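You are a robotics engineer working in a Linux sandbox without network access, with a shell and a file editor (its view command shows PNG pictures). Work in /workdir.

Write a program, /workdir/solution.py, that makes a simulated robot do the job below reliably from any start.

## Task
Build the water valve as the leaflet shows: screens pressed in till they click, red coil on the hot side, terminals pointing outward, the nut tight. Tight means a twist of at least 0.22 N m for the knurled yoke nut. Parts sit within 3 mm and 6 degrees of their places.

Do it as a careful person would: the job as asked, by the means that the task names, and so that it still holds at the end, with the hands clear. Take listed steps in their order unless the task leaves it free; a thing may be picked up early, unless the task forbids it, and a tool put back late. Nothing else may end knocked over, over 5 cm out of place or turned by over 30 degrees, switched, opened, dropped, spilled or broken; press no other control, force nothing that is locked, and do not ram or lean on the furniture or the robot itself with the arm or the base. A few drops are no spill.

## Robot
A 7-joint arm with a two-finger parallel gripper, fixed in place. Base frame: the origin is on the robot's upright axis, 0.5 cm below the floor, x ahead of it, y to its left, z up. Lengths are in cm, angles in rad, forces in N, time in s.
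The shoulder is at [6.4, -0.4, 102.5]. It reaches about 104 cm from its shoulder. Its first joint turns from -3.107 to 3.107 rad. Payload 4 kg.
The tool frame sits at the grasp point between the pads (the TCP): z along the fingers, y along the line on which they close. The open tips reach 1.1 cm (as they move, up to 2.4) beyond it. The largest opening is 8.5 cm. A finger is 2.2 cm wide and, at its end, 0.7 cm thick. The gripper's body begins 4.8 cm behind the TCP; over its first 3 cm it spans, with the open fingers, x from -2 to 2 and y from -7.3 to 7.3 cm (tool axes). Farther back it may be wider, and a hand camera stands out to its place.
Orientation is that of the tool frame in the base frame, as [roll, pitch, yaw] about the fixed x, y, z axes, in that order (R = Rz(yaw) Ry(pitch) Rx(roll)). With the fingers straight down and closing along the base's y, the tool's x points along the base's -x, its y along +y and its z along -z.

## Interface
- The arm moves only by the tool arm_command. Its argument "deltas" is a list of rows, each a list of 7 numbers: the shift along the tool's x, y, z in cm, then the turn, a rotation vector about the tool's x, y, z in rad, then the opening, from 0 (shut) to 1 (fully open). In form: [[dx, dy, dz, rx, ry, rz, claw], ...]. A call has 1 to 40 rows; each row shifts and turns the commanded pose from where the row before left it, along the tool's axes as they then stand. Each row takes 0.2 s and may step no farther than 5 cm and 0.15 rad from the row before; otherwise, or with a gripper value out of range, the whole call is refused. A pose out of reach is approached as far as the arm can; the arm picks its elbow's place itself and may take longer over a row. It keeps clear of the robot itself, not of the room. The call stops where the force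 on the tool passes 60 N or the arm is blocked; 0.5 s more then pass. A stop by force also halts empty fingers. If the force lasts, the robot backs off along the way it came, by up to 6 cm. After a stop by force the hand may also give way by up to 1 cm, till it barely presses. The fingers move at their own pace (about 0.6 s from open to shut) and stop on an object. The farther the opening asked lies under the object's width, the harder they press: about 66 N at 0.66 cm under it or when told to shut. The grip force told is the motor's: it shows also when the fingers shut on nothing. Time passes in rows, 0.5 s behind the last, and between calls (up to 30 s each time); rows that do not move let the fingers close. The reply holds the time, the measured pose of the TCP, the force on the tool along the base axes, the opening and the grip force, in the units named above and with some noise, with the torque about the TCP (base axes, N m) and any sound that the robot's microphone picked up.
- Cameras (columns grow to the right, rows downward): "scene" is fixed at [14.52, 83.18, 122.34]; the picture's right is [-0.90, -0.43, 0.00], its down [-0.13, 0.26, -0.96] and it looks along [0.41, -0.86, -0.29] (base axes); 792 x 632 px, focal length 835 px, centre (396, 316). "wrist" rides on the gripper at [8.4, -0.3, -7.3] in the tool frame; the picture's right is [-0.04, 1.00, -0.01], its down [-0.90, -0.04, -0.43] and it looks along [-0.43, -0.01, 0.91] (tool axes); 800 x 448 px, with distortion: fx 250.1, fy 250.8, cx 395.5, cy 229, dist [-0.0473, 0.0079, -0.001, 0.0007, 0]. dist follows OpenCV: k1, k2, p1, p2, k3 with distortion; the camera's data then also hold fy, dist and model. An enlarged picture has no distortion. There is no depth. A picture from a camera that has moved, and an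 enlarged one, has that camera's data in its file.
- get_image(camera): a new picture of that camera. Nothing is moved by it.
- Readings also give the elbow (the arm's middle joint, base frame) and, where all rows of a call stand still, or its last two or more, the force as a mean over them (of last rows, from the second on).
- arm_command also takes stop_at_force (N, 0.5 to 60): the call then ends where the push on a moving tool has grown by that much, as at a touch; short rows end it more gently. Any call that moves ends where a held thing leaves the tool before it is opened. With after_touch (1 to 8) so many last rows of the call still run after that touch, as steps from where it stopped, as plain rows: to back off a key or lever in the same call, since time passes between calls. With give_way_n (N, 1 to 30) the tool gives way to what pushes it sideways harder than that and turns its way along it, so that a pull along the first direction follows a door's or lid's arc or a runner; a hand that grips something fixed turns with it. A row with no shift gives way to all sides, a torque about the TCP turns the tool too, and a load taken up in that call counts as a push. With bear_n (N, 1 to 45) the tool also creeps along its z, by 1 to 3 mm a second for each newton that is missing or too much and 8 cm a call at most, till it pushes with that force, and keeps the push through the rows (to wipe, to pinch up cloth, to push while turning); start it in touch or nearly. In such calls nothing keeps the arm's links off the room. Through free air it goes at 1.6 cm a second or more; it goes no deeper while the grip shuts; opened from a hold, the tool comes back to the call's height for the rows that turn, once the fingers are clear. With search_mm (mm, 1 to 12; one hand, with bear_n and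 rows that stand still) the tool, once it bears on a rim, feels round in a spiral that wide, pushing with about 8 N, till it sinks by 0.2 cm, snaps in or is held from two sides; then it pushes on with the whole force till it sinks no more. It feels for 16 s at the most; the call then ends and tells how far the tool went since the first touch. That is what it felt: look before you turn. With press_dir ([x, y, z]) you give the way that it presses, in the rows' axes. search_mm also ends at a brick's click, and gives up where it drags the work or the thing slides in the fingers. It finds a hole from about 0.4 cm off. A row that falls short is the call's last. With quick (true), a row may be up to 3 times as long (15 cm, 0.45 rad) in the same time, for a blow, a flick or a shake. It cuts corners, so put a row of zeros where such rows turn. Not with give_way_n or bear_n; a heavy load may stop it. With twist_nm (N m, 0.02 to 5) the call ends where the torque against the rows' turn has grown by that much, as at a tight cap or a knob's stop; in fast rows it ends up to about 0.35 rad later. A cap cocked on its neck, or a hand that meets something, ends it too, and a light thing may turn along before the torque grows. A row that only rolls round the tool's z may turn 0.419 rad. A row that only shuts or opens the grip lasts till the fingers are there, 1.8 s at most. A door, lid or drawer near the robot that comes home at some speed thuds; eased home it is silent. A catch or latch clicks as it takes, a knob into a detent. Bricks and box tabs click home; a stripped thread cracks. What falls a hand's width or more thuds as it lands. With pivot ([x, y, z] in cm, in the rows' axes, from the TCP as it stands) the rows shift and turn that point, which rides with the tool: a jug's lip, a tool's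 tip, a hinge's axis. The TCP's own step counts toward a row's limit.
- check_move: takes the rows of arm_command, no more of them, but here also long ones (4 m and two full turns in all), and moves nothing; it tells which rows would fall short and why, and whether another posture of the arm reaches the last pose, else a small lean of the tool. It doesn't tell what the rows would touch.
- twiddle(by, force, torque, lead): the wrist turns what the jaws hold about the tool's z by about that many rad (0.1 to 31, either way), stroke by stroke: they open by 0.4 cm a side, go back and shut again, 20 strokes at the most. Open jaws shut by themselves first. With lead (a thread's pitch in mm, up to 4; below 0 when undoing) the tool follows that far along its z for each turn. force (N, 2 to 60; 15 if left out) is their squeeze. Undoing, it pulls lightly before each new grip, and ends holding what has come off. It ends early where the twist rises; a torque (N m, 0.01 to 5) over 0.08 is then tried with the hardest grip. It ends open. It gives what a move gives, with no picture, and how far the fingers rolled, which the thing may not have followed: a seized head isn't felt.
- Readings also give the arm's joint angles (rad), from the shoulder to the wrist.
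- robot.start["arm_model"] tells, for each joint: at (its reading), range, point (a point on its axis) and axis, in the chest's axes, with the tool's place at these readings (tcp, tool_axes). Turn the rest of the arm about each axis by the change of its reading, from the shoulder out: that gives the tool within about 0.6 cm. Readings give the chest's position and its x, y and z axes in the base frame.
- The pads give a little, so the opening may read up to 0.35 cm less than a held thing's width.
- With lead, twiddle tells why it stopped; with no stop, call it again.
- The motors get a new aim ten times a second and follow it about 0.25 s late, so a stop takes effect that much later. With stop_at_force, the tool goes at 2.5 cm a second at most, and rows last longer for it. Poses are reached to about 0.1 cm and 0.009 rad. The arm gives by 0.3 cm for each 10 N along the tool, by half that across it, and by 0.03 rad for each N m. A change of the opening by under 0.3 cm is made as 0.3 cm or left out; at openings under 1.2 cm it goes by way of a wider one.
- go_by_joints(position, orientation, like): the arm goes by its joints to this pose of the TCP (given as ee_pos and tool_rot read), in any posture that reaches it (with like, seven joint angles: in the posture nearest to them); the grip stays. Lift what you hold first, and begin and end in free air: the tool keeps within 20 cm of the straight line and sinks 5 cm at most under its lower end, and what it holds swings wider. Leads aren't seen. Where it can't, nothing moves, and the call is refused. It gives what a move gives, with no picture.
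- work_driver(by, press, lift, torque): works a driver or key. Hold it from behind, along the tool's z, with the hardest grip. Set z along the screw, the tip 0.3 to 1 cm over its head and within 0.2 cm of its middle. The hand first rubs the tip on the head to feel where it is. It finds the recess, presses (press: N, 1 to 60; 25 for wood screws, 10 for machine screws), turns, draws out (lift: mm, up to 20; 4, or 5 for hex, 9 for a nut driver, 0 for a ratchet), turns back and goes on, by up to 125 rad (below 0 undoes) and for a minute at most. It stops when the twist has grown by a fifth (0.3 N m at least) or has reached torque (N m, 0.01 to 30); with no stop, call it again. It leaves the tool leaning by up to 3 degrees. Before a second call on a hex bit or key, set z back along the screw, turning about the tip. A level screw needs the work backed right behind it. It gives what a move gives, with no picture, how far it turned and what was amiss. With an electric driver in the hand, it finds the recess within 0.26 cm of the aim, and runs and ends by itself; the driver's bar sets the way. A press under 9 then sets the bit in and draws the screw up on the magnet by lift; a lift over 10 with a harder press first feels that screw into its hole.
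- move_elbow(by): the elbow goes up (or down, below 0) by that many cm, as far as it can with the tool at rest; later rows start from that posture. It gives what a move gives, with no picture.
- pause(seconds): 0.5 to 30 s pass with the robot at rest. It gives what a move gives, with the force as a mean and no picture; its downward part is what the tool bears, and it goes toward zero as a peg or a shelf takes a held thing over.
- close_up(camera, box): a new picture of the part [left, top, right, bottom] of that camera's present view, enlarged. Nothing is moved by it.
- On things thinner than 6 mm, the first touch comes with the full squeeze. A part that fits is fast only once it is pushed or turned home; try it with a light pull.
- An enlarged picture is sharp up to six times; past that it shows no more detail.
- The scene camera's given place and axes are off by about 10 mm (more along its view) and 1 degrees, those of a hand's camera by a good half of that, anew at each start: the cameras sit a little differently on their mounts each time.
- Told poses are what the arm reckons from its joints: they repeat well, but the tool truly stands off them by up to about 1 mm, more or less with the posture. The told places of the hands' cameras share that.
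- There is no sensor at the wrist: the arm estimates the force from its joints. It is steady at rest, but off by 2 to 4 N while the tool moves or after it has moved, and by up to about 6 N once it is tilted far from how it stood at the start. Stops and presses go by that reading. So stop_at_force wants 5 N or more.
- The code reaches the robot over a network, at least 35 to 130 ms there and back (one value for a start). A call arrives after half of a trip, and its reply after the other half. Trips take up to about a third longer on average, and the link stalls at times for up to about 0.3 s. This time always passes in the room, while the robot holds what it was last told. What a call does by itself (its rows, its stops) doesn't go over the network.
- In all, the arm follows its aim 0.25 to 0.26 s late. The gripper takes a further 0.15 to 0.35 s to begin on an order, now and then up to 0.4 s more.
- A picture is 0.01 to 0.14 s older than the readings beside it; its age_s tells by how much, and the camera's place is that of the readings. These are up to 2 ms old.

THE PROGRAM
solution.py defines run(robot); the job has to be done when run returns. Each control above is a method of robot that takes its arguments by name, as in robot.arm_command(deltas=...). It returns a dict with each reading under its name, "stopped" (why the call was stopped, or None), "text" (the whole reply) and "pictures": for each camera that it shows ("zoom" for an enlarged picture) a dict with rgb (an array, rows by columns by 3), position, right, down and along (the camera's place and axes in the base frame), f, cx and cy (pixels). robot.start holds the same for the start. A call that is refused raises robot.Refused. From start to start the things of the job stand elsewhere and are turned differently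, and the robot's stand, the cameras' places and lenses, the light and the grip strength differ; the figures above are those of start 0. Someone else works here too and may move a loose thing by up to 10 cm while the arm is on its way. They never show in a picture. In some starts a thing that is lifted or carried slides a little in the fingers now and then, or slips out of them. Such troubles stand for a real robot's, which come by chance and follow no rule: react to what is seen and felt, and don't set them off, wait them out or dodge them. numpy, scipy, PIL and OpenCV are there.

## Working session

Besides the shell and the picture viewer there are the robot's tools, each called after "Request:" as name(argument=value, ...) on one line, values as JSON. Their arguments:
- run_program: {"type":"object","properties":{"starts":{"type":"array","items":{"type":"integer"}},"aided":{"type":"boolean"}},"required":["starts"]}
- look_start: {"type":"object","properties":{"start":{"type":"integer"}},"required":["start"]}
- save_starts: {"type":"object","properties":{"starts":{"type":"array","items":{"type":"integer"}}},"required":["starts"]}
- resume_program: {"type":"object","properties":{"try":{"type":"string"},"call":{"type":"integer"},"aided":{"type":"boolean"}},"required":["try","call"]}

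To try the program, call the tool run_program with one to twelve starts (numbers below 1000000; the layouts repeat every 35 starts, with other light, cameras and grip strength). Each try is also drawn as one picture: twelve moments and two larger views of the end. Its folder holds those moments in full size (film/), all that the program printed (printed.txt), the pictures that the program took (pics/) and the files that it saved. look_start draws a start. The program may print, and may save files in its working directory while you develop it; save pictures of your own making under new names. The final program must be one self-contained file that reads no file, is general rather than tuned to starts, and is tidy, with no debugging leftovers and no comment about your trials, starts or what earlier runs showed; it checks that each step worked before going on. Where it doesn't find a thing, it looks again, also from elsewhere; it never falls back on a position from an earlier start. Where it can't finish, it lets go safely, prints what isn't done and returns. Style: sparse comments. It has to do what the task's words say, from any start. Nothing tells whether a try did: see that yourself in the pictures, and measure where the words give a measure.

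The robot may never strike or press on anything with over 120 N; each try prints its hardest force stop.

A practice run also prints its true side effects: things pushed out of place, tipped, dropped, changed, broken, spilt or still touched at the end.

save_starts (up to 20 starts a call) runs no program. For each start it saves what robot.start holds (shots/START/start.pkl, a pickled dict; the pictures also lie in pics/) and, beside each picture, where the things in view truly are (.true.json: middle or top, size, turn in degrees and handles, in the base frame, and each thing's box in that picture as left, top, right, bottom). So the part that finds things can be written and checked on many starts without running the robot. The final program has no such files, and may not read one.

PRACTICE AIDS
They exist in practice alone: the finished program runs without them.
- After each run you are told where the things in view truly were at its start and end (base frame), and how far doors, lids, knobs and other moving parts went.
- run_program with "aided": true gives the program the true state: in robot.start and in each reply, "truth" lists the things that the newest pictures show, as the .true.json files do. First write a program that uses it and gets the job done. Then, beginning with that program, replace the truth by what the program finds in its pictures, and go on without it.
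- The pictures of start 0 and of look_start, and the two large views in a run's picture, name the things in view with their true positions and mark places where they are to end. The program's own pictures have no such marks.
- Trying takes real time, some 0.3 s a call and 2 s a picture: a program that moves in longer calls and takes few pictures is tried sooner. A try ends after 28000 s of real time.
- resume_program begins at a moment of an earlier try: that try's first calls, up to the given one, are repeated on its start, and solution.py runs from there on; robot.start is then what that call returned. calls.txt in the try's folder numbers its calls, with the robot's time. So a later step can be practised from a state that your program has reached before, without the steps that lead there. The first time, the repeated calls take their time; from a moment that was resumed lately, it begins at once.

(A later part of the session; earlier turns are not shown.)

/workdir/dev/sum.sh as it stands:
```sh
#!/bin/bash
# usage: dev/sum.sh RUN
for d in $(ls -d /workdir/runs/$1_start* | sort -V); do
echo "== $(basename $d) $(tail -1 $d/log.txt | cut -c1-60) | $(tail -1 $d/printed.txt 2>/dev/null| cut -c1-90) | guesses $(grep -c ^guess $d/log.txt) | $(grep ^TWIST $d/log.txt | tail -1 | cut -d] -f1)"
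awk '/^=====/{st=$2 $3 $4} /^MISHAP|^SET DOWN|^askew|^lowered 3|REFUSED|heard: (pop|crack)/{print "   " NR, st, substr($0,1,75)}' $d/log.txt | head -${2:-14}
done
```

```bash
cd /workdir && ls && ls runs | tail -20 && wc -l src/*.py && dev/sum.sh 017 20
```

```text
__pycache__
dev
pics
runs
shots
solution.py
src
start0
tmp
016_start10
016_start11
016_start12
016_start13
016_start17
016_start18
016_start21
016_start22
016_start23
016_start39
017_start17
017_start24
017_start25
017_start31
017_start32
017_start33
017_start35
017_start36
017_start37
017_start38
   73 src/10_geom.py
   97 src/20_shape.py
  107 src/30_parts.py
  230 src/40_view.py
   84 src/45_thing.py
  161 src/50_arm.py
  157 src/60_room.py
  226 src/70_cell.py
  159 src/80_find.py
  473 src/90_build.py
 1767 total
== 017_start17 END real 1693 cpu 172 pics 327 MB 343 |  | guesses 158 | TWIST [0.56 0.45
   185 ('screen',-1)None MISHAP INJECTED screen 10 14 [-8.307 -9.026 12.818]
   186 ('screen',-1)None MISHAP the screen slipped out of the fingers
   276 ('diaphragm',1)None MISHAP INJECTED diaphragm 9 20 [-2.594 -5.476 14.998]
   277 ('diaphragm',1)None MISHAP the diaphragm slipped out of the fingers
   287 ('diaphragm',1)the askew? diaphragm10:0.44@[72.  -2.6 86.6] [-0.022  0.021  0.358]
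   333 ('diaphragm',1)None SET DOWN diaphragm17:0.00@[ 52.  -22.   84.1] -1.5 [ 0.    -0.859 -0.513] [
   387 ('diaphragm',-1)None MISHAP INJECTED diaphragm 14 28 [-5.496 21.639 14.968]
   388 ('diaphragm',-1)None MISHAP the diaphragm slipped out of the fingers
   501 ('plunger',-1)None MISHAP INJECTED plunger 5 19 [ 1.56  15.386 14.958]
   502 ('plunger',-1)None MISHAP the plunger slipped out of the fingers
   579 ('plunger',-1)None MISHAP the plunger is not where it was
   589 ('plunger',-1)the askew? plunger25:0.51@[71.4 -8.7 87.7] [-0.013 -0.316  0.121]
   706 ('plunger',-1)None MISHAP the fingers met something beside the plunger
   817 ('plunger',-1)None MISHAP the fingers met something beside the plunger
   921 ('plunger',-1)None MISHAP the plunger is not where it was
   1106 ('guide',-1)None MISHAP INJECTED guide 11 20 [-6.573  9.674 17.838]
   1107 ('guide',-1)None MISHAP the guide slipped out of the fingers
   1161 ('guide',-1)None SET DOWN guide17:0.00@[58.  14.  85.2] -0.43 [ 0.42  -0.42  -0.804] [-0.569
== 017_start24 END real 1305 cpu 84 pics 160 MB 334 |  | guesses 14 | TWIST [0.29 0.52 0.36
   145 ('screen',1)None MISHAP INJECTED screen 11 32 [-11.635  17.415  12.893]
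   146 ('screen',1)None MISHAP the screen slipped out of the fingers
   266 ('diaphragm',1)None SET DOWN diaphragm0:0.00@[50.  -0.  81.2] -3.37 [ 0.271 -0.112 -0.956] [ 0.
   416 ('guide',1)None MISHAP INJECTED guide 4 15 [ 4.806  5.729 14.973]
   417 ('guide',1)None MISHAP the guide slipped out of the fingers
   427 ('guide',1)the askew? guide15:0.45@[66.2 25.2 86.8] [ 0.025  0.692 -0.027]
   486 ('guide',1)None SET DOWN guide0:0.00@[50.   0.  83.2] -2.98 [-0.339 -0.818 -0.464] [-0.178 
   543 ('guide',-1)None MISHAP INJECTED guide 5 13 [-13.214 -15.629  13.403]
   544 ('guide',-1)None MISHAP the guide slipped out of the fingers
== 017_start25 END real 1291 cpu 205 pics 393 MB 334 | Stopped: no good grip on the plunger. Not done: plunger, guide, guide, red coil, blue coil | guesses 286 | 
   185 ('screen',-1)None MISHAP INJECTED screen 10 15 [-2.489 -6.989 12.9  ]
   186 ('screen',-1)None MISHAP the screen slipped out of the fingers
   196 ('screen',-1)the askew? screen31:0.47@[57.9 -5.2 83.8] [-0.22  -0.219  0.012]
   244 ('screen',-1)None SET DOWN screen17:0.00@[ 60.  -26.   79.8] -2.2 [-0.321 -0.775 -0.544] [-0.
   369 ('plunger',1)None MISHAP INJECTED plunger 4 14 [ 0.492 14.925 12.96 ]
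   370 ('plunger',1)None MISHAP the plunger slipped out of the fingers
   519 ('plunger',-1)None MISHAP the plunger is not where it was
   633 ('plunger',-1)None MISHAP the plunger is not where it was
   744 ('plunger',-1)None MISHAP the plunger is not where it was
   864 ('plunger',-1)None MISHAP the plunger is not where it was
   874 ('plunger',-1)the askew? plunger25:0.54@[63.7 -5.2 83.6] [-0.222 -0.25   0.046]
   996 ('plunger',-1)None MISHAP the fingers met something beside the plunger
   1111 ('plunger',-1)None MISHAP the plunger is not where it was
   1121 ('plunger',-1)the askew? plunger24:0.51@[63.5 -5.4 84. ] [-0.343 -0.419  0.496]
   1235 ('plunger',-1)None MISHAP the plunger was not found
   1245 ('plunger',-1)the askew? plunger24:0.60@[64.  -5.2 83.4] [ 0.126 -0.244 -0.142]
   1363 ('plunger',-1)None MISHAP the plunger was not found
   1373 ('plunger',-1)the askew? plunger24:0.59@[64.  -5.2 83.4] [ 0.12  -0.225 -0.137]
== 017_start31 END real 992 cpu 173 pics 297 MB 336 | Stopped: the diaphragm was not found. Not done: diaphragm, plunger, plunger, guide, guide, | guesses 283 | 
   255 ('diaphragm',-1)None MISHAP INJECTED diaphragm 14 25 [ 1.565  7.126 14.893]
   256 ('diaphragm',-1)None MISHAP the diaphragm slipped out of the fingers
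   266 ('diaphragm',-1)the askew? diaphragm12:0.44@[63.2 -3.5 88.8] [ 0.069 -0.054  0.43 ]
   384 ('diaphragm',-1)None MISHAP the diaphragm was not found
   394 ('diaphragm',-1)the askew? diaphragm25:0.38@[63.  -3.8 88.8] [-0.124 -0.359  0.494]
   517 ('diaphragm',-1)None MISHAP the diaphragm was not found
   527 ('diaphragm',-1)the askew? diaphragm11:0.43@[63.2 -3.5 88.8] [ 0.064 -0.025  0.422]
   656 ('diaphragm',-1)None MISHAP the diaphragm was not found
   666 ('diaphragm',-1)the askew? diaphragm10:0.45@[63.  -3.5 88.8] [-0.082 -0.068  0.479]
   803 ('diaphragm',-1)None MISHAP the diaphragm is not where it was
   813 ('diaphragm',-1)the askew? diaphragm12:0.43@[63.  -3.6 88.9] [-0.091 -0.167  0.545]
   931 ('diaphragm',-1)None MISHAP the diaphragm is not where it was
   1042 ('diaphragm',-1)None MISHAP the diaphragm was not found
== 017_start32 END real 1118 cpu 74 pics 143 MB 336 |  | guesses 18 | TWIST [0.46 0.53
   148 ('screen',1)None MISHAP INJECTED screen 10 24 [ 3.72   8.885 12.9  ]
   149 ('screen',1)None MISHAP the screen slipped out of the fingers
   159 ('screen',1)the askew? screen12:0.52@[ 57.3 -24.7  79.3] [-0.144  0.361 -0.008]
   252 ('screen',-1)None SET DOWN screen26:0.00@[62.  12.  75.4] -1.24 [ 0.358 -0.863 -0.356] [ 0.13
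   345 ('diaphragm',-1)None MISHAP INJECTED diaphragm 13 25 [ 3.683 18.183 14.92 ]
   346 ('diaphragm',-1)None MISHAP the diaphragm slipped out of the fingers
== 017_start33 END real 1276 cpu 71 pics 156 MB 334 |  | guesses 14 | TWIST [0.52 0.3  0.29 0.52
   153 ('screen',1)None SET DOWN screen0:0.00@[44.  34.  78.2] -3.8 [ 0.     0.499 -0.867] [-0.    
   211 ('screen',-1)None MISHAP the screen slipped out of the fingers
   486 ('redcoil',1) MISHAP INJECTED red coil 7 20 [ -3.618 -28.861  13.018]
   487 ('redcoil',1) MISHAP the red coil slipped out of the fingers
   536 ('redcoil',1) MISHAP the red coil slipped out of the fingers
== 017_start35 END real 1756 cpu 143 pics 297 MB 338 |  | guesses 149 | TWIST [0.21 0.41 0.37 0.37 0.46
   141 ('screen',1)None MISHAP the screen slipped out of the fingers
   403 ('guide',1)None MISHAP INJECTED guide 9 13 [-5.812  1.8   13.583]
   404 ('guide',1)None MISHAP the guide slipped out of the fingers
   414 ('guide',1)the askew? guide11:0.45@[63.3  3.3 88.7] [-0.373  0.312 -0.17 ]
   695 ('guide',-1)None MISHAP the guide is not where it was
   818 ('guide',-1)None MISHAP the fingers met something beside the guide
   834 ('guide',-1)None MISHAP the fingers met something beside the guide
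   850 ('guide',-1)None MISHAP the fingers met something beside the guide
   866 ('guide',-1)None MISHAP the fingers met something beside the guide
   882 ('guide',-1)None MISHAP the fingers met something beside the guide
   898 ('guide',-1)None MISHAP the fingers met something beside the guide
   914 ('guide',-1)None MISHAP the fingers met something beside the guide
   940 ('guide',-1)None SET DOWN guide0:0.00@[56.  26.  85.6] -4.05 [-0.34   0.821 -0.459] [-0.176 
   997 ('redcoil',1) MISHAP INJECTED red coil 7 14 [-13.36   13.202  13.233]
   998 ('redcoil',1) MISHAP the red coil slipped out of the fingers
   1115 ('yoke',0)None MISHAP INJECTED yoke 9 15 [-2.004 -9.099 13.183]
   1116 ('yoke',0)None MISHAP the yoke slipped out of the fingers
   1126 ('yoke',0)the askew? yoke1:0.51@[63.5 -0.3 91.1] [ 0.192 -0.089 -0.087]
   1186 ('yoke',0)None SET DOWN yoke90:0.00@[ 58.  -18.   87.7] 7.87 [-0.    -0.821 -0.571] [ 0.  
   1188 ('yoke',0)None MISHAP stopped in row 4: the held thing left the tool; the commanded pose i
== 017_start36 END real 1276 cpu 77 pics 175 MB 341 |  | guesses 28 | TWIST [0.3  0.36 0.38 0.45
   212 ('screen',-1)None MISHAP INJECTED screen 8 17 [ 0.042 13.101 12.903]
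   213 ('screen',-1)None MISHAP the screen slipped out of the fingers
   473 ('redcoil',1) MISHAP INJECTED red coil 2 14 [-20.353  17.719  10.733]
   474 ('redcoil',1) MISHAP the red coil slipped out of the fingers
   558 ('bluecoil',-1) MISHAP INJECTED blue coil 6 18 [-17.693  -9.774  12.993]
   559 ('bluecoil',-1) MISHAP the blue coil slipped out of the fingers
   676 ('nut',0)None MISHAP INJECTED nut 4 24 [ -8.174 -18.208  14.863]
   677 ('nut',0)None MISHAP the nut slipped out of the fingers
== 017_start37 END real 598 cpu 175 pics 112 MB 337 | Stopped: no good grip on the screen. Not done: screen, screen, diaphragm, diaphragm, plung | guesses 60 | 
   148 ('screen',1)None MISHAP INJECTED screen 6 24 [-10.144  -0.886  12.894]
   149 ('screen',1)None MISHAP the screen slipped out of the fingers
   159 ('screen',1)the askew? screen28:0.51@[63.  17.5 80.8] [0.015 0.252 0.072]
   290 ('screen',1)None MISHAP the fingers met something beside the screen
   306 ('screen',1)None MISHAP the fingers met something beside the screen
   322 ('screen',1)None MISHAP the fingers met something beside the screen
   338 ('screen',1)None MISHAP the fingers met something beside the screen
   354 ('screen',1)None MISHAP the fingers met something beside the screen
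   370 ('screen',1)None MISHAP the fingers met something beside the screen
   386 ('screen',1)None MISHAP the fingers met something beside the screen
   402 ('screen',1)None MISHAP the fingers met something beside the screen
== 017_start38 END real 1739 cpu 89 pics 198 MB 335 |  | guesses 45 | TWIST [0.36 0.19 0.09 0.09 0.12 0.09 0.28 0.31 0.44 0.41
   153 ('screen',1)None MISHAP INJECTED screen 3 19 [-22.197  14.728  13.005]
   154 ('screen',1)None MISHAP the screen slipped out of the fingers
   340 ('plunger',1)None MISHAP INJECTED plunger 9 13 [-4.104  5.927 12.805]
   341 ('plunger',1)None MISHAP the plunger slipped out of the fingers
   351 ('plunger',1)the askew? plunger24:0.49@[61.3 13.2 87.5] [0.215 0.387 0.473]
   466 ('plunger',1)None MISHAP the plunger does not seem to sit right
   726 ('nut',0)None MISHAP INJECTED nut 8 26 [ -9.043 -17.412  14.955]
   727 ('nut',0)None MISHAP the nut slipped out of the fingers
   803 ('nut',0)None SET DOWN nut0:0.00@[ 64.  -12.   82.8] -4.11 [-0.     0.834 -0.552] [0.    
```

```bash
cd /workdir && cat src/90_build.py
```

```text
# ---------------------------------------------------------------- handling the parts

class Handler(Finder):
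    """Picks parts up, stands them upright and lowers them into their seats."""

    def __init__(self, robot):
        super().__init__(robot)
        self.pinch, self.held_width = None, 0.

    def choose_grip(self, part):
        """The best pose, opening and grip for taking a part as it lies."""
        poses, costs, choices, up = [], [], [], part.pose[:3, 2]
        for rank, grip in enumerate(part.grips):
            axis, width, point, bite = grip
            if axis is not None:
                yaws = bearing(part.pose[:, axis]) + np.array([PI / 2, -PI / 2]) if abs(part.pose[2, axis]) < .6 else ()
            elif abs(up[2]) < .96:
                yaws = bearing(up) + np.array([0, PI])
            else:
                yaws = self.arm.azimuth(part.middle) + np.arange(16) * PI / 8
            for yaw, lean, cant in itertools.product(yaws, LEANS, (0, .12, -.12, .25, -.25)):
                T = tool_pose(apply(part.pose, point), yaw, lean) @ frame(turn=(cant, 0, 0))
                x, y, z = up @ T[:3, :3]
                askew = abs(y) if axis is None else norm(np.cross(part.pose[:3, axis], T[:3, 1]))
                lean_when_upright = np.arctan2(x, -z)
                beyond = max(lean_when_upright - max(LEANS), min(LEANS) - lean_when_upright, 0) + 2.5 * max(abs(y) - .6, 0)
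                cost = 1.2 * rank + 2 * abs(lean_when_upright) * np.hypot(x, z) + 6 * beyond + 6 * askew + 1.5 * abs(lean)
                for aside, back in itertools.product((0, .4, -.4, .75, -.75), (0, .2)):
                    poses.append(T @ frame((aside, 0, bite - back - tip_reach(width))))
                    costs.append(cost + abs(aside) + 4 * back)
                    choices.append(grip)
        poses = np.array(poses)
        ways = np.stack([poses, poses @ frame((0, 0, -2)), poses @ frame((0, 0, -4))], 1)
        costs += self.arm.strain(ways).max(1) + .05 * np.abs(self.arm.wind(poses))
        best = (np.inf,)
        for i in np.argsort(costs)[:1500]:
            if costs[i] > best[0]:
                break
            for spare, extra in ((1.6, 0), (.8, .3)):
                opening = choices[i][1] + spare
                balls = hand_balls(choices[i][1] + .5)
                rubs = max((balls[:, 3] - part.distance(apply(poses[i], balls[:, :3]))).max(), 0)
                hits, nears = (self.risk(ways[i], opening, margin, skip=[part]).max() for margin in (.12, .8))
                best = min(best, (costs[i] + extra + 20 * (rubs + hits) + nears, i, opening))
        log('grip', part, 'cost', round(best[0], 2), round(costs[best[1]], 2), 'w', choices[best[1]][1], 'z', poses[best[1]][:3, 2], 'x', poses[best[1]][:3, 0])  #D
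        return poses[best[1]], best[2], choices[best[1]]

    def settle(self, goal):
        """Nudges the tool till its readings agree with the goal."""
        arm = self.arm
        for _ in range(4):
            miss = goal[:3, 3] - arm.pose[:3, 3]
            if not .05 < norm(miss * (1, 1, .6)) < .5:
                break
            arm.send([frame(.8 * miss) @ arm.aim] * 2)

    def check_held(self):
        if self.arm.width < self.held_width - .14 or self.arm.reply['grip_force'] < 3:
            self.last_seen = apply(self.arm.pose, self.held.middle)
            kind, self.held = self.held.kind, None
            raise Failed(f'the {kind} slipped out of the fingers')

    def pick(self, guess):
        arm = self.arm
        part, _ = self.look_closely(guess, yaw_and_swing(self.choose_grip(guess)[0])[0])
        if not part:
            raise Failed(f'the {guess.kind} is not where it was')
        T, arm.opening, (axis, width, point, _) = self.choose_grip(part)
        self.travel(T @ frame((0, 0, -4)))
        for _ in range(2):
            if norm(arm.pose[:3, 3] - T[:3, 3]) > .25:
                touched = arm.go(T, step=.3, stop_at_force=8)
        if norm(arm.pose[:3, 3] - T[:3, 3]) > .3:
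            raise Failed(f'the fingers met something beside the {part.kind}')
        if not touched:
            self.settle(T)
        if apply(T, (0, 0, tip_reach(width)))[2] < part.corners[:, 2].min() + .75 and part.tilt > 1:
            arm.go(raised(arm.aim, -.4), step=.08, stop_at_force=6)
            arm.go(raised(arm.aim, .04))
        arm.grip(width - (.6 if part.kind == 'diaphragm' else 1.1))
        self.loose.remove(part)
        log('grasp', part.kind, arm.width, round(width, 2), arm.reply['grip_force'])  #D
        widest = max(grip[1] for grip in part.grips) if part.tilt > 1 and axis is None else width
        if arm.reply['grip_force'] < 4 or not max(width - .55, .12) < arm.width < widest + .3:
            raise Failed(f'the fingers did not close on the {part.kind}')
        part = part.at(inv(arm.pose) @ part.pose)
        axes, point = part.pose[:3, :3].T, apply(part.pose, point)
        across = unit(np.cross(axes[2], np.cross((0, 1, 0), axes[2]))) if axis is None else axes[axis]
        self.held = part.moved((0, -point[1], 0), np.cross(across, (0, np.sign(across[1]), 0)), point)
        self.pinch, self.held_width = point * (1, 0, 1), arm.width
        if not arm.go(self.within_reach(raised(arm.aim, 1.6)), step=.4):
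            arm.go(self.within_reach(raised(arm.aim, 4)), step=1.5)
        self.check_held()

    def look_in_hand(self):
        """Measures how the part sits between the fingers now. Squeezed rubber matches its shape only poorly."""
        view, held = self.close_view(apply(self.arm.pose, self.held.middle), self.held.radius + .5), self.held
        view.pose = self.mount
        best = refine(held, [view], (.1, .05, .1, .01, .02, 0), FINE[1:])
        log('in hand', round(best.score, 2), best.middle - held.middle, rotvec(best.pose @ inv(held.pose)))  #D
        self.robot.pics[-1]['held'] = (held.kind, held.pose, self.pinch, self.held_width)  #D
        if best.score < .72 or norm(best.middle - held.middle) > .15:
            best.score = max(best.score + .04, .8 if held.kind == 'diaphragm' else .68)
            for x, z, turn in itertools.product((0, .35, -.35), (0, .3, .6, -.3), (0, .15, -.15, .35, -.35)):
                slid = refine(held.moved((x, 0, z), (0, turn, 0), self.pinch), [view], (.25, .05, .25, .01, .1, 0))
                shift, swing = slid.middle - held.middle, rotvec(slid.pose @ inv(held.pose))
                slid.score -= .03 * norm(shift) + .2 * norm(np.cross(shift, self.arm.pose[2, :3])) + .1 * norm(swing)
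                best = max(best, slid, key=lambda one: one.score)
            log('SLID?', round(best.score, 2), best.middle - held.middle, rotvec(best.pose @ inv(held.pose)))  #D
        self.held = best

    def let_go(self):
        arm = self.arm
        part = self.held.at(arm.pose @ self.held.pose)
        self.held, self.last_seen = None, part.middle
        arm.grip(arm.opening + 1.5)
        self.back_off()
        return part

    def back_off(self):
        self.arm.go(self.within_reach(self.arm.aim @ frame((0, 0, -4.5))), step=1.)

    def free_places(self):
        """A few places on the bare table, well within reach, with much room and not far from the hand."""
        places, room = self.table.level(self.table.z, 5).reshape(-1, 3), self.table.bare[::5, ::5].ravel()
        room = np.min([room + 1, self.table.distance(places + 8 * UP) - 6] + [t.distance(places) for t in self.things()], 0)
        merit = np.minimum(room, 9) - .04 * norm(places - self.arm.pose[:3, 3], axis=1)
        merit -= .6 * np.maximum(np.abs(self.radius(places) - 52) - 8, 0)
        for _ in range(5):
            place = places[merit.argmax()]
            yield place, merit.max()
            merit[norm(places - place, axis=1) < 7] = -np.inf

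    def set_down(self):
        """Puts the held part on a free place, as nearly upright as the hand can turn it."""
        arm, part, poses, costs = self.arm, self.held, [], []
        axis, places = part.pose[:3, 2], list(self.free_places())
        steady = TOPPLES_AT.get(part.kind, .8)
        hinges = [unit(np.cross(axis, -UP))] if norm(axis[:2]) > .02 else [np.array([0, 1., 0])]
        for hinge, tilt in itertools.product(hinges, (0, .1, .2, .3, .45, .6, .9, 1.2, 1.4, 1.57, 1.8, 2.1)):
            up = frame(turn=tilt * hinge)[:3, :3] @ axis
            level = DOWN @ frame(turn=unit(np.cross(up, -UP)) * np.arccos(np.clip(-up[2], -1, 1)))
            balls, corners = hand_balls(arm.width)[:8], apply(level, part.corners)
            drop = max(corners[:, 2].min() + .08 - (apply(level, balls[:, :3])[:, 2] - balls[:, 3]).min(), 0)
            level = frame((*-apply(level, part.middle)[:2], drop - corners[:, 2].min())) @ level
            for (place, merit), yaw in itertools.product(places, np.arange(16) * PI / 8):
                poses.append(frame(place) @ spin(yaw) @ level)
                costs.append(3 * drop + (5 * (tilt / steady) ** 2 if tilt < steady else 12 + abs(tilt - PI / 2)) - .5 * merit)
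        poses = np.array(poses)
        costs += arm.strain(poses) + arm.strain(raised(poses, 4)) + .1 * np.abs(arm.wind(poses) - arm.wind(arm.aim))
        costs += 20 * self.risk(poses, arm.width + 1, .3) + self.risk(poses, arm.width + 1, 1.5)
        T = poses[costs.argmin()]
        log('SET DOWN', part.at(T @ part.pose), round(costs.min(), 2), T[:3, 2], T[:3, 0])  #D
        self.travel(raised(T, 3))
        arm.go(raised(T, .5), step=.6, stop_at_force=8)
        arm.go(raised(T, -.08), step=.1, stop_at_force=5)
        self.check_held()
        self.loose.append(self.let_go())

    def way_in(self, seat, part):
        """The best turn of a held part about its seat's axis, and what speaks against it."""
        turns = np.arange(24) * PI / 12 if part.kind in ROUND else [0] if 'coil' in part.kind else [0, PI]
        poses = np.array([seat.pose @ spin(turn) @ inv(part.pose) for turn in turns])
        opening, lean = self.held_width + 1, PI - part.tilt
        costs = self.arm.strain(poses) + self.arm.strain(raised(poses, 5)) - .15 * poses[:, :3, 0] @ seat.pose[:3, 0]
        costs += 20 * self.risk(poses, opening, .05) + self.risk(raised(poses, .8), opening, 1.)
        if part.kind == 'nut':
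            costs += 25 * lean + 10 * norm(part.middle[:2]) - self.arm.wind(poses)
        return turns[costs.argmin()], costs.min() + lean * (1 if part.kind == 'plunger' else 5)

    def well_held(self, seat):
        """Whether the part can go in about as well as with a fresh grip from straight above."""
        _, width, point, bite = seat.grips[0]
        fresh = seat.at(inv(tool_pose(point, 0) @ frame((0, 0, bite - tip_reach(width)))))
        log('well held?', round(self.way_in(seat, self.held)[1], 2), round(self.way_in(seat, fresh)[1], 2))  #D
        return self.way_in(seat, self.held)[1] < self.way_in(seat, fresh)[1] + 2

    def lower(self, home):
        """Lowers the part by touch, feeling for the opening if it lands on a rim; tells whether it got home."""
        arm = self.arm
        for attempt in range(4):
            if attempt > 1:
                arm.send([arm.aim] * 3, bear_n=9, search_mm=3, press_dir=(-arm.aim[2, :3]).tolist())
                arm.aim = arm.pose.copy()
                home = frame((arm.pose[:3, 3] - home[:3, 3]) * (1, 1, 0)) @ home
            arm.go(raised(home, -.25), step=.12, stop_at_force=7)
            self.check_held()
            log('lowered', attempt, arm.pose[:3, 3] - home[:3, 3], arm.force)  #D
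            if arm.pose[2, 3] - home[2, 3] < .3:
                return True
        return False

    def insert(self, seat, depth):
        """Brings the held part into a seat that begins this far above its end; False if it needs a new grip."""
        arm = self.arm
        if not self.well_held(seat):
            return False
        goal = seat.pose @ spin(self.way_in(seat, self.held)[0])
        self.travel(raised(goal @ inv(self.held.pose), depth + 2))
        for _ in range(2):
            self.look_in_hand()
            if not self.well_held(seat):
                return False
            home = goal @ inv(self.held.pose)
            if not arm.go(raised(home, depth + 1.5), raised(home, depth + .35), step=.5, stop_at_force=8):
                self.settle(raised(home, depth + .35))
            self.check_held()
            if self.lower(home):
                return True
            arm.go(raised(arm.aim, home[2, 3] + depth + 2 - arm.aim[2, 3]), step=.4)
            self.check_held()
        self.last_seen = seat.middle
        raise Failed(f'the {seat.kind} does not go in')


# ---------------------------------------------------------------- the job

TIGHT = .22
ATTEMPTS = 14


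class Builder(Handler):
    """Fits the parts in the leaflet's order. A step is a kind of part and a side of the valve."""

    def __init__(self, robot):
        super().__init__(robot)
        self.mislaid = self.disturbed = False

    def to_do(self):
        hot = self.hot or 1
        steps = [(kind, side) for kind in ('screen', 'diaphragm', 'plunger', 'guide') for side in (hot, -hot)]
        steps += [('red coil', hot), ('blue coil', -hot), ('yoke', 0), ('nut', 0)]
        return [step for step in steps if step not in self.fitted]

    def screens(self):
        return [part for part in self.fitted.values() if part.kind == 'screen']

    def clicked(self, new=1):
        """Whether the fitted screens and this many new ones have clicked, with none popping out since."""
        heard = self.arm.sounds.count
        return heard('snap') + heard('click') - heard('pop') >= len(self.screens()) + new

    def press(self, new=1):
        """Presses ever harder till the screen clicks, and eases off; tells whether it clicked."""
        arm = self.arm
        start = arm.pose.copy()
        for force in (15, 25, 35, 45):
            if not self.clicked(new):
                arm.send([arm.aim] * 6, bear_n=force, press_dir=(-arm.aim[2, :3]).tolist())
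                arm.aim = raised(arm.pose, -.03 * force)
        if not self.clicked(new):
            arm.send([raised(arm.aim, -.1 * i) for i in (1, 2, 3, 3)])
        arm.go(start, step=.4)
        return self.clicked(new)

    def press_with_fingertip(self, screen, new=1):
        arm = self.arm
        top = apply(screen.frame, (0, 0, 2))
        poses = np.array([tool_pose(top, bearing(screen.pose[:, 0]) + turn) @ frame((0, .33, -tip_reach(0))) for turn in (0, PI)])
        T = poses[(arm.strain(poses) + self.risk(poses, 0, 1.)).argmin()]
        arm.opening = 0.
        self.travel(raised(T, 4))
        self.settle(raised(T, 4))
        arm.go(raised(T, -.2), step=.2, stop_at_force=7)
        clicked = self.press(new)
        self.back_off()
        return clicked

    def nut_height(self, views):
        """How far the nut on the stud stands above its seat; None if it is not on the stud."""
        step = ('nut', 0)
        found = [self.seen_seated(step, views, lift) for lift in (0, .25, .5, .75, 1.)]
        nut = max(filter(None, found), key=lambda one: one.score, default=None)
        return nut and nut.middle[2] - self.seat(*step).middle[2]

    def round_nut(self, height, wind):
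        """The pose with the open fingers on both sides of the nut."""
        nut = self.seat('nut', 0)
        _, width, point, bite = nut.grips[0]
        place = apply(nut.pose, point) + (height + tip_reach(width) - bite + .05) * UP
        return tool_pose(place, self.arm.azimuth(place) + wind - PI)

    def twist_after(self, turn):
        """Turns the tool on by a little and reads the torque against that."""
        self.arm.send([self.arm.aim @ spin(turn)] * 2)
        return self.arm.reply['torque'][2]

    def tighten(self):
        """Turns in short strokes till their mean torque is clearly enough; single readings are too rough to go by."""
        arm, twists = self.arm, []
        start, opening = arm.aim, arm.opening
        for _ in range(12):
            idle = [self.twist_after(.02) for _ in range(5)]
            arm.grip(0)
            loaded = [self.twist_after(.02) for _ in range(14)]
            arm.grip(opening)
            idle += [self.twist_after(.02) for _ in range(5)]
            twists.append(np.mean(loaded[3:]) - np.mean(idle))
            log('TWIST', np.round(twists, 2), np.round(idle, 2).tolist(), np.round(loaded, 2).tolist())  #D
            if any(np.mean(twists[-n:]) > TIGHT + .28 / np.sqrt(n) for n in range(2, len(twists) + 1)):
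                return True
            arm.go(start)
        return False

    def start_thread(self):
        """Gives the nut most of a turn on the stud before the fingers first let go of it."""
        arm = self.arm
        stud = frame(apply(arm.aim, self.held.middle))
        turns = np.arange(0, min(arm.reply['joint angles'][6] + 2.7, 5.5), .14)
        arm.send([stud @ spin(-turn) @ inv(stud) @ arm.aim for turn in turns], bear_n=6)

    def screw_down(self):
        """Runs the nut down the stud and tightens it."""
        arm, width = self.arm, self.seat('nut', 0).grips[0][1]
        self.held, self.last_seen, height = None, self.valve.middle, np.inf
        for _ in range(10):
            stiff = arm.twiddle(by=25, force=20, torque=.5, lead=1.25)
            before, height = height, self.nut_height([self.close_view(apply(arm.pose, (0, 0, 2)), 2.5)])
            if height is None:
                self.back_off()
                height = self.nut_height(self.seat_views(('nut', 0)))
                if height is None:
                    raise Failed('the nut came off the stud')
                arm.opening = width + 1.2
                self.travel(self.round_nut(height + 4, 1.2))
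            log('NUT', height, stiff)  #D
            arm.go(self.round_nut(height, 1.2), step=.5)
            if stiff and height < .15:
                break
            if stiff and height > before - .05:
                arm.twiddle(by=-3, force=40, lead=-1.25)
        else:
            raise Failed('the nut does not run down the stud')
        tight = self.tighten()
        self.back_off()
        if not tight:
            raise Failed('the nut does not get tight')

    def fetch(self, seat):
        kind = seat.kind
        self.survey([kind for kind, _ in self.to_do()] if self.mislaid else [kind])
        self.mislaid = False
        parts = [thing for thing in self.loose if thing.kind == kind]
        if not parts:
            self.mistaken += [thing for thing in self.loose if thing.score < .8]
            self.loose, self.last_seen = [], self.valve.middle
            raise Failed(f'the {kind} was not found')
        self.pick(min(parts, key=lambda part: norm(part.middle - seat.middle)))

    def fit_part(self, step):
        kind, seat = step[0], self.seat(*step)
        _, foot, mouth = np.multiply(SEATS[kind], seat.scale[1])
        if kind == 'nut':
            seat.pose, foot = raised(seat.pose, mouth - foot - .25), mouth - .25
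        if not self.clicked(0) and not any(self.press_with_fingertip(screen, 0) for screen in self.screens()):
            raise Failed('a screen has come loose')
        self.fetch(seat)
        if not self.insert(seat, mouth - foot):
            self.set_down()
            return
        fast = kind != 'screen' or self.press()
        if kind == 'nut':
            self.start_thread()
            self.screw_down()
        else:
            self.let_go()
        part = self.seen_seated(step, [self.close_view(seat.middle, seat.radius + 1)])
        if not part or not fast:
            raise Failed(f'the {kind} does not seem to sit right')
        self.fitted[step] = part

    def inspect(self, step):
        """Finishes the step if its part is in the seat after all; tells whether the part is there, even askew."""
        views = self.seat_views(step)
        if step[0] == 'nut':
            height = self.nut_height(views)
            if height is not None:
                self.arm.opening = self.seat(*step).grips[0][1] + 1.2
                self.travel(self.round_nut(height + 4, 1.2))
                self.arm.go(self.round_nut(height, 1.2), step=.4, stop_at_force=8)
                self.screw_down()
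                views = self.seat_views(step)
        part = self.seen_seated(step, views)
        if part and (step[0] != 'screen' or self.clicked() or self.press_with_fingertip(part)):
            self.fitted[step] = part
        elif not part:
            part = self.seen_askew(step, views)
            if part:
                self.loose = [thing for thing in self.loose if norm(thing.middle - part.middle) > 1.5] + [part]
        return bool(part)

    def review(self):
        """After a mishap near the valve: sees how far each of its two stacks is built."""
        current = self.to_do()[0]
        covered = self.inspect(current)
        for side in (1, -1):
            if not covered or current[1] == -side:
                stack = [step for step in self.fitted if step[0] != 'screen' and step[1] != -side][::-1]
                gone = list(itertools.takewhile(lambda step: not self.seen_seated(step, self.seat_views(step)), stack))
                for step in gone if len(gone) < 3 else ():
                    del self.fitted[step]
        if self.to_do() and self.to_do()[0] != current and current not in self.fitted:
            self.inspect(self.to_do()[0])

    def free_hand(self):
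        """Gets the hand empty and up into free air."""
        arm = self.arm
        arm.send([arm.aim] * 3)
        if self.held:
            with suppress(Failed):
                self.check_held()
        if self.held:
            arm.go(self.within_reach(raised(arm.aim, 5)), step=1.)
            self.set_down()
        else:
            arm.grip(arm.width + 1)
            self.back_off()

    def recover(self):
        self.disturbed |= self.last_seen is not None and norm((self.last_seen - self.valve.middle)[:2]) < 11
        self.free_hand()
        self.mislaid = True
        if self.to_do()[0][0] == 'plunger':
            self.loose = [thing for thing in self.loose if thing.kind not in ('plunger', 'rack')]
        if self.disturbed:
            self.review()
            self.disturbed = False

    def take_stock(self):
        for attempt in range(5):
            try:
                wide = self.get_bearings(attempt)
                break
            except Failed:
                if attempt == 4:
                    raise
        with suppress(Failed):
            self.survey([kind for kind, _ in self.to_do()], wide)

    def build(self):
        self.take_stock()
        mishap, attempts = None, Counter()
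        while self.to_do():
            step = self.to_do()[0]
            attempts[step] += 1.5 if mishap and 'not found' in mishap else .5 if mishap else 1
            if attempts[step] > ATTEMPTS:
                raise Failed(mishap or f'no good grip on the {step[0]}')
            log('=====', step, mishap); self.robot.tag = step[0]  #D
            try:
                if mishap:
                    self.recover()
                else:
                    self.fit_part(step)
                mishap = None
            except Failed as failure:
                mishap = str(failure)
                log('MISHAP', mishap)  #D

    def withdraw(self):
        if self.to_do() and self.table.bare is not None:
            self.free_hand()
        self.travel(self.overhead(50, self.arm.azimuth(self.arm.pose[:3, 3])))


def run(robot):
    builder = Builder(robot)
    try:
        builder.build()
    except (Failed, robot.Refused) as failure:
        print(f'Stopped: {failure}. Not done: ' + ', '.join(kind for kind, _ in builder.to_do()))
    with suppress(Failed, robot.Refused):
        builder.withdraw()
```

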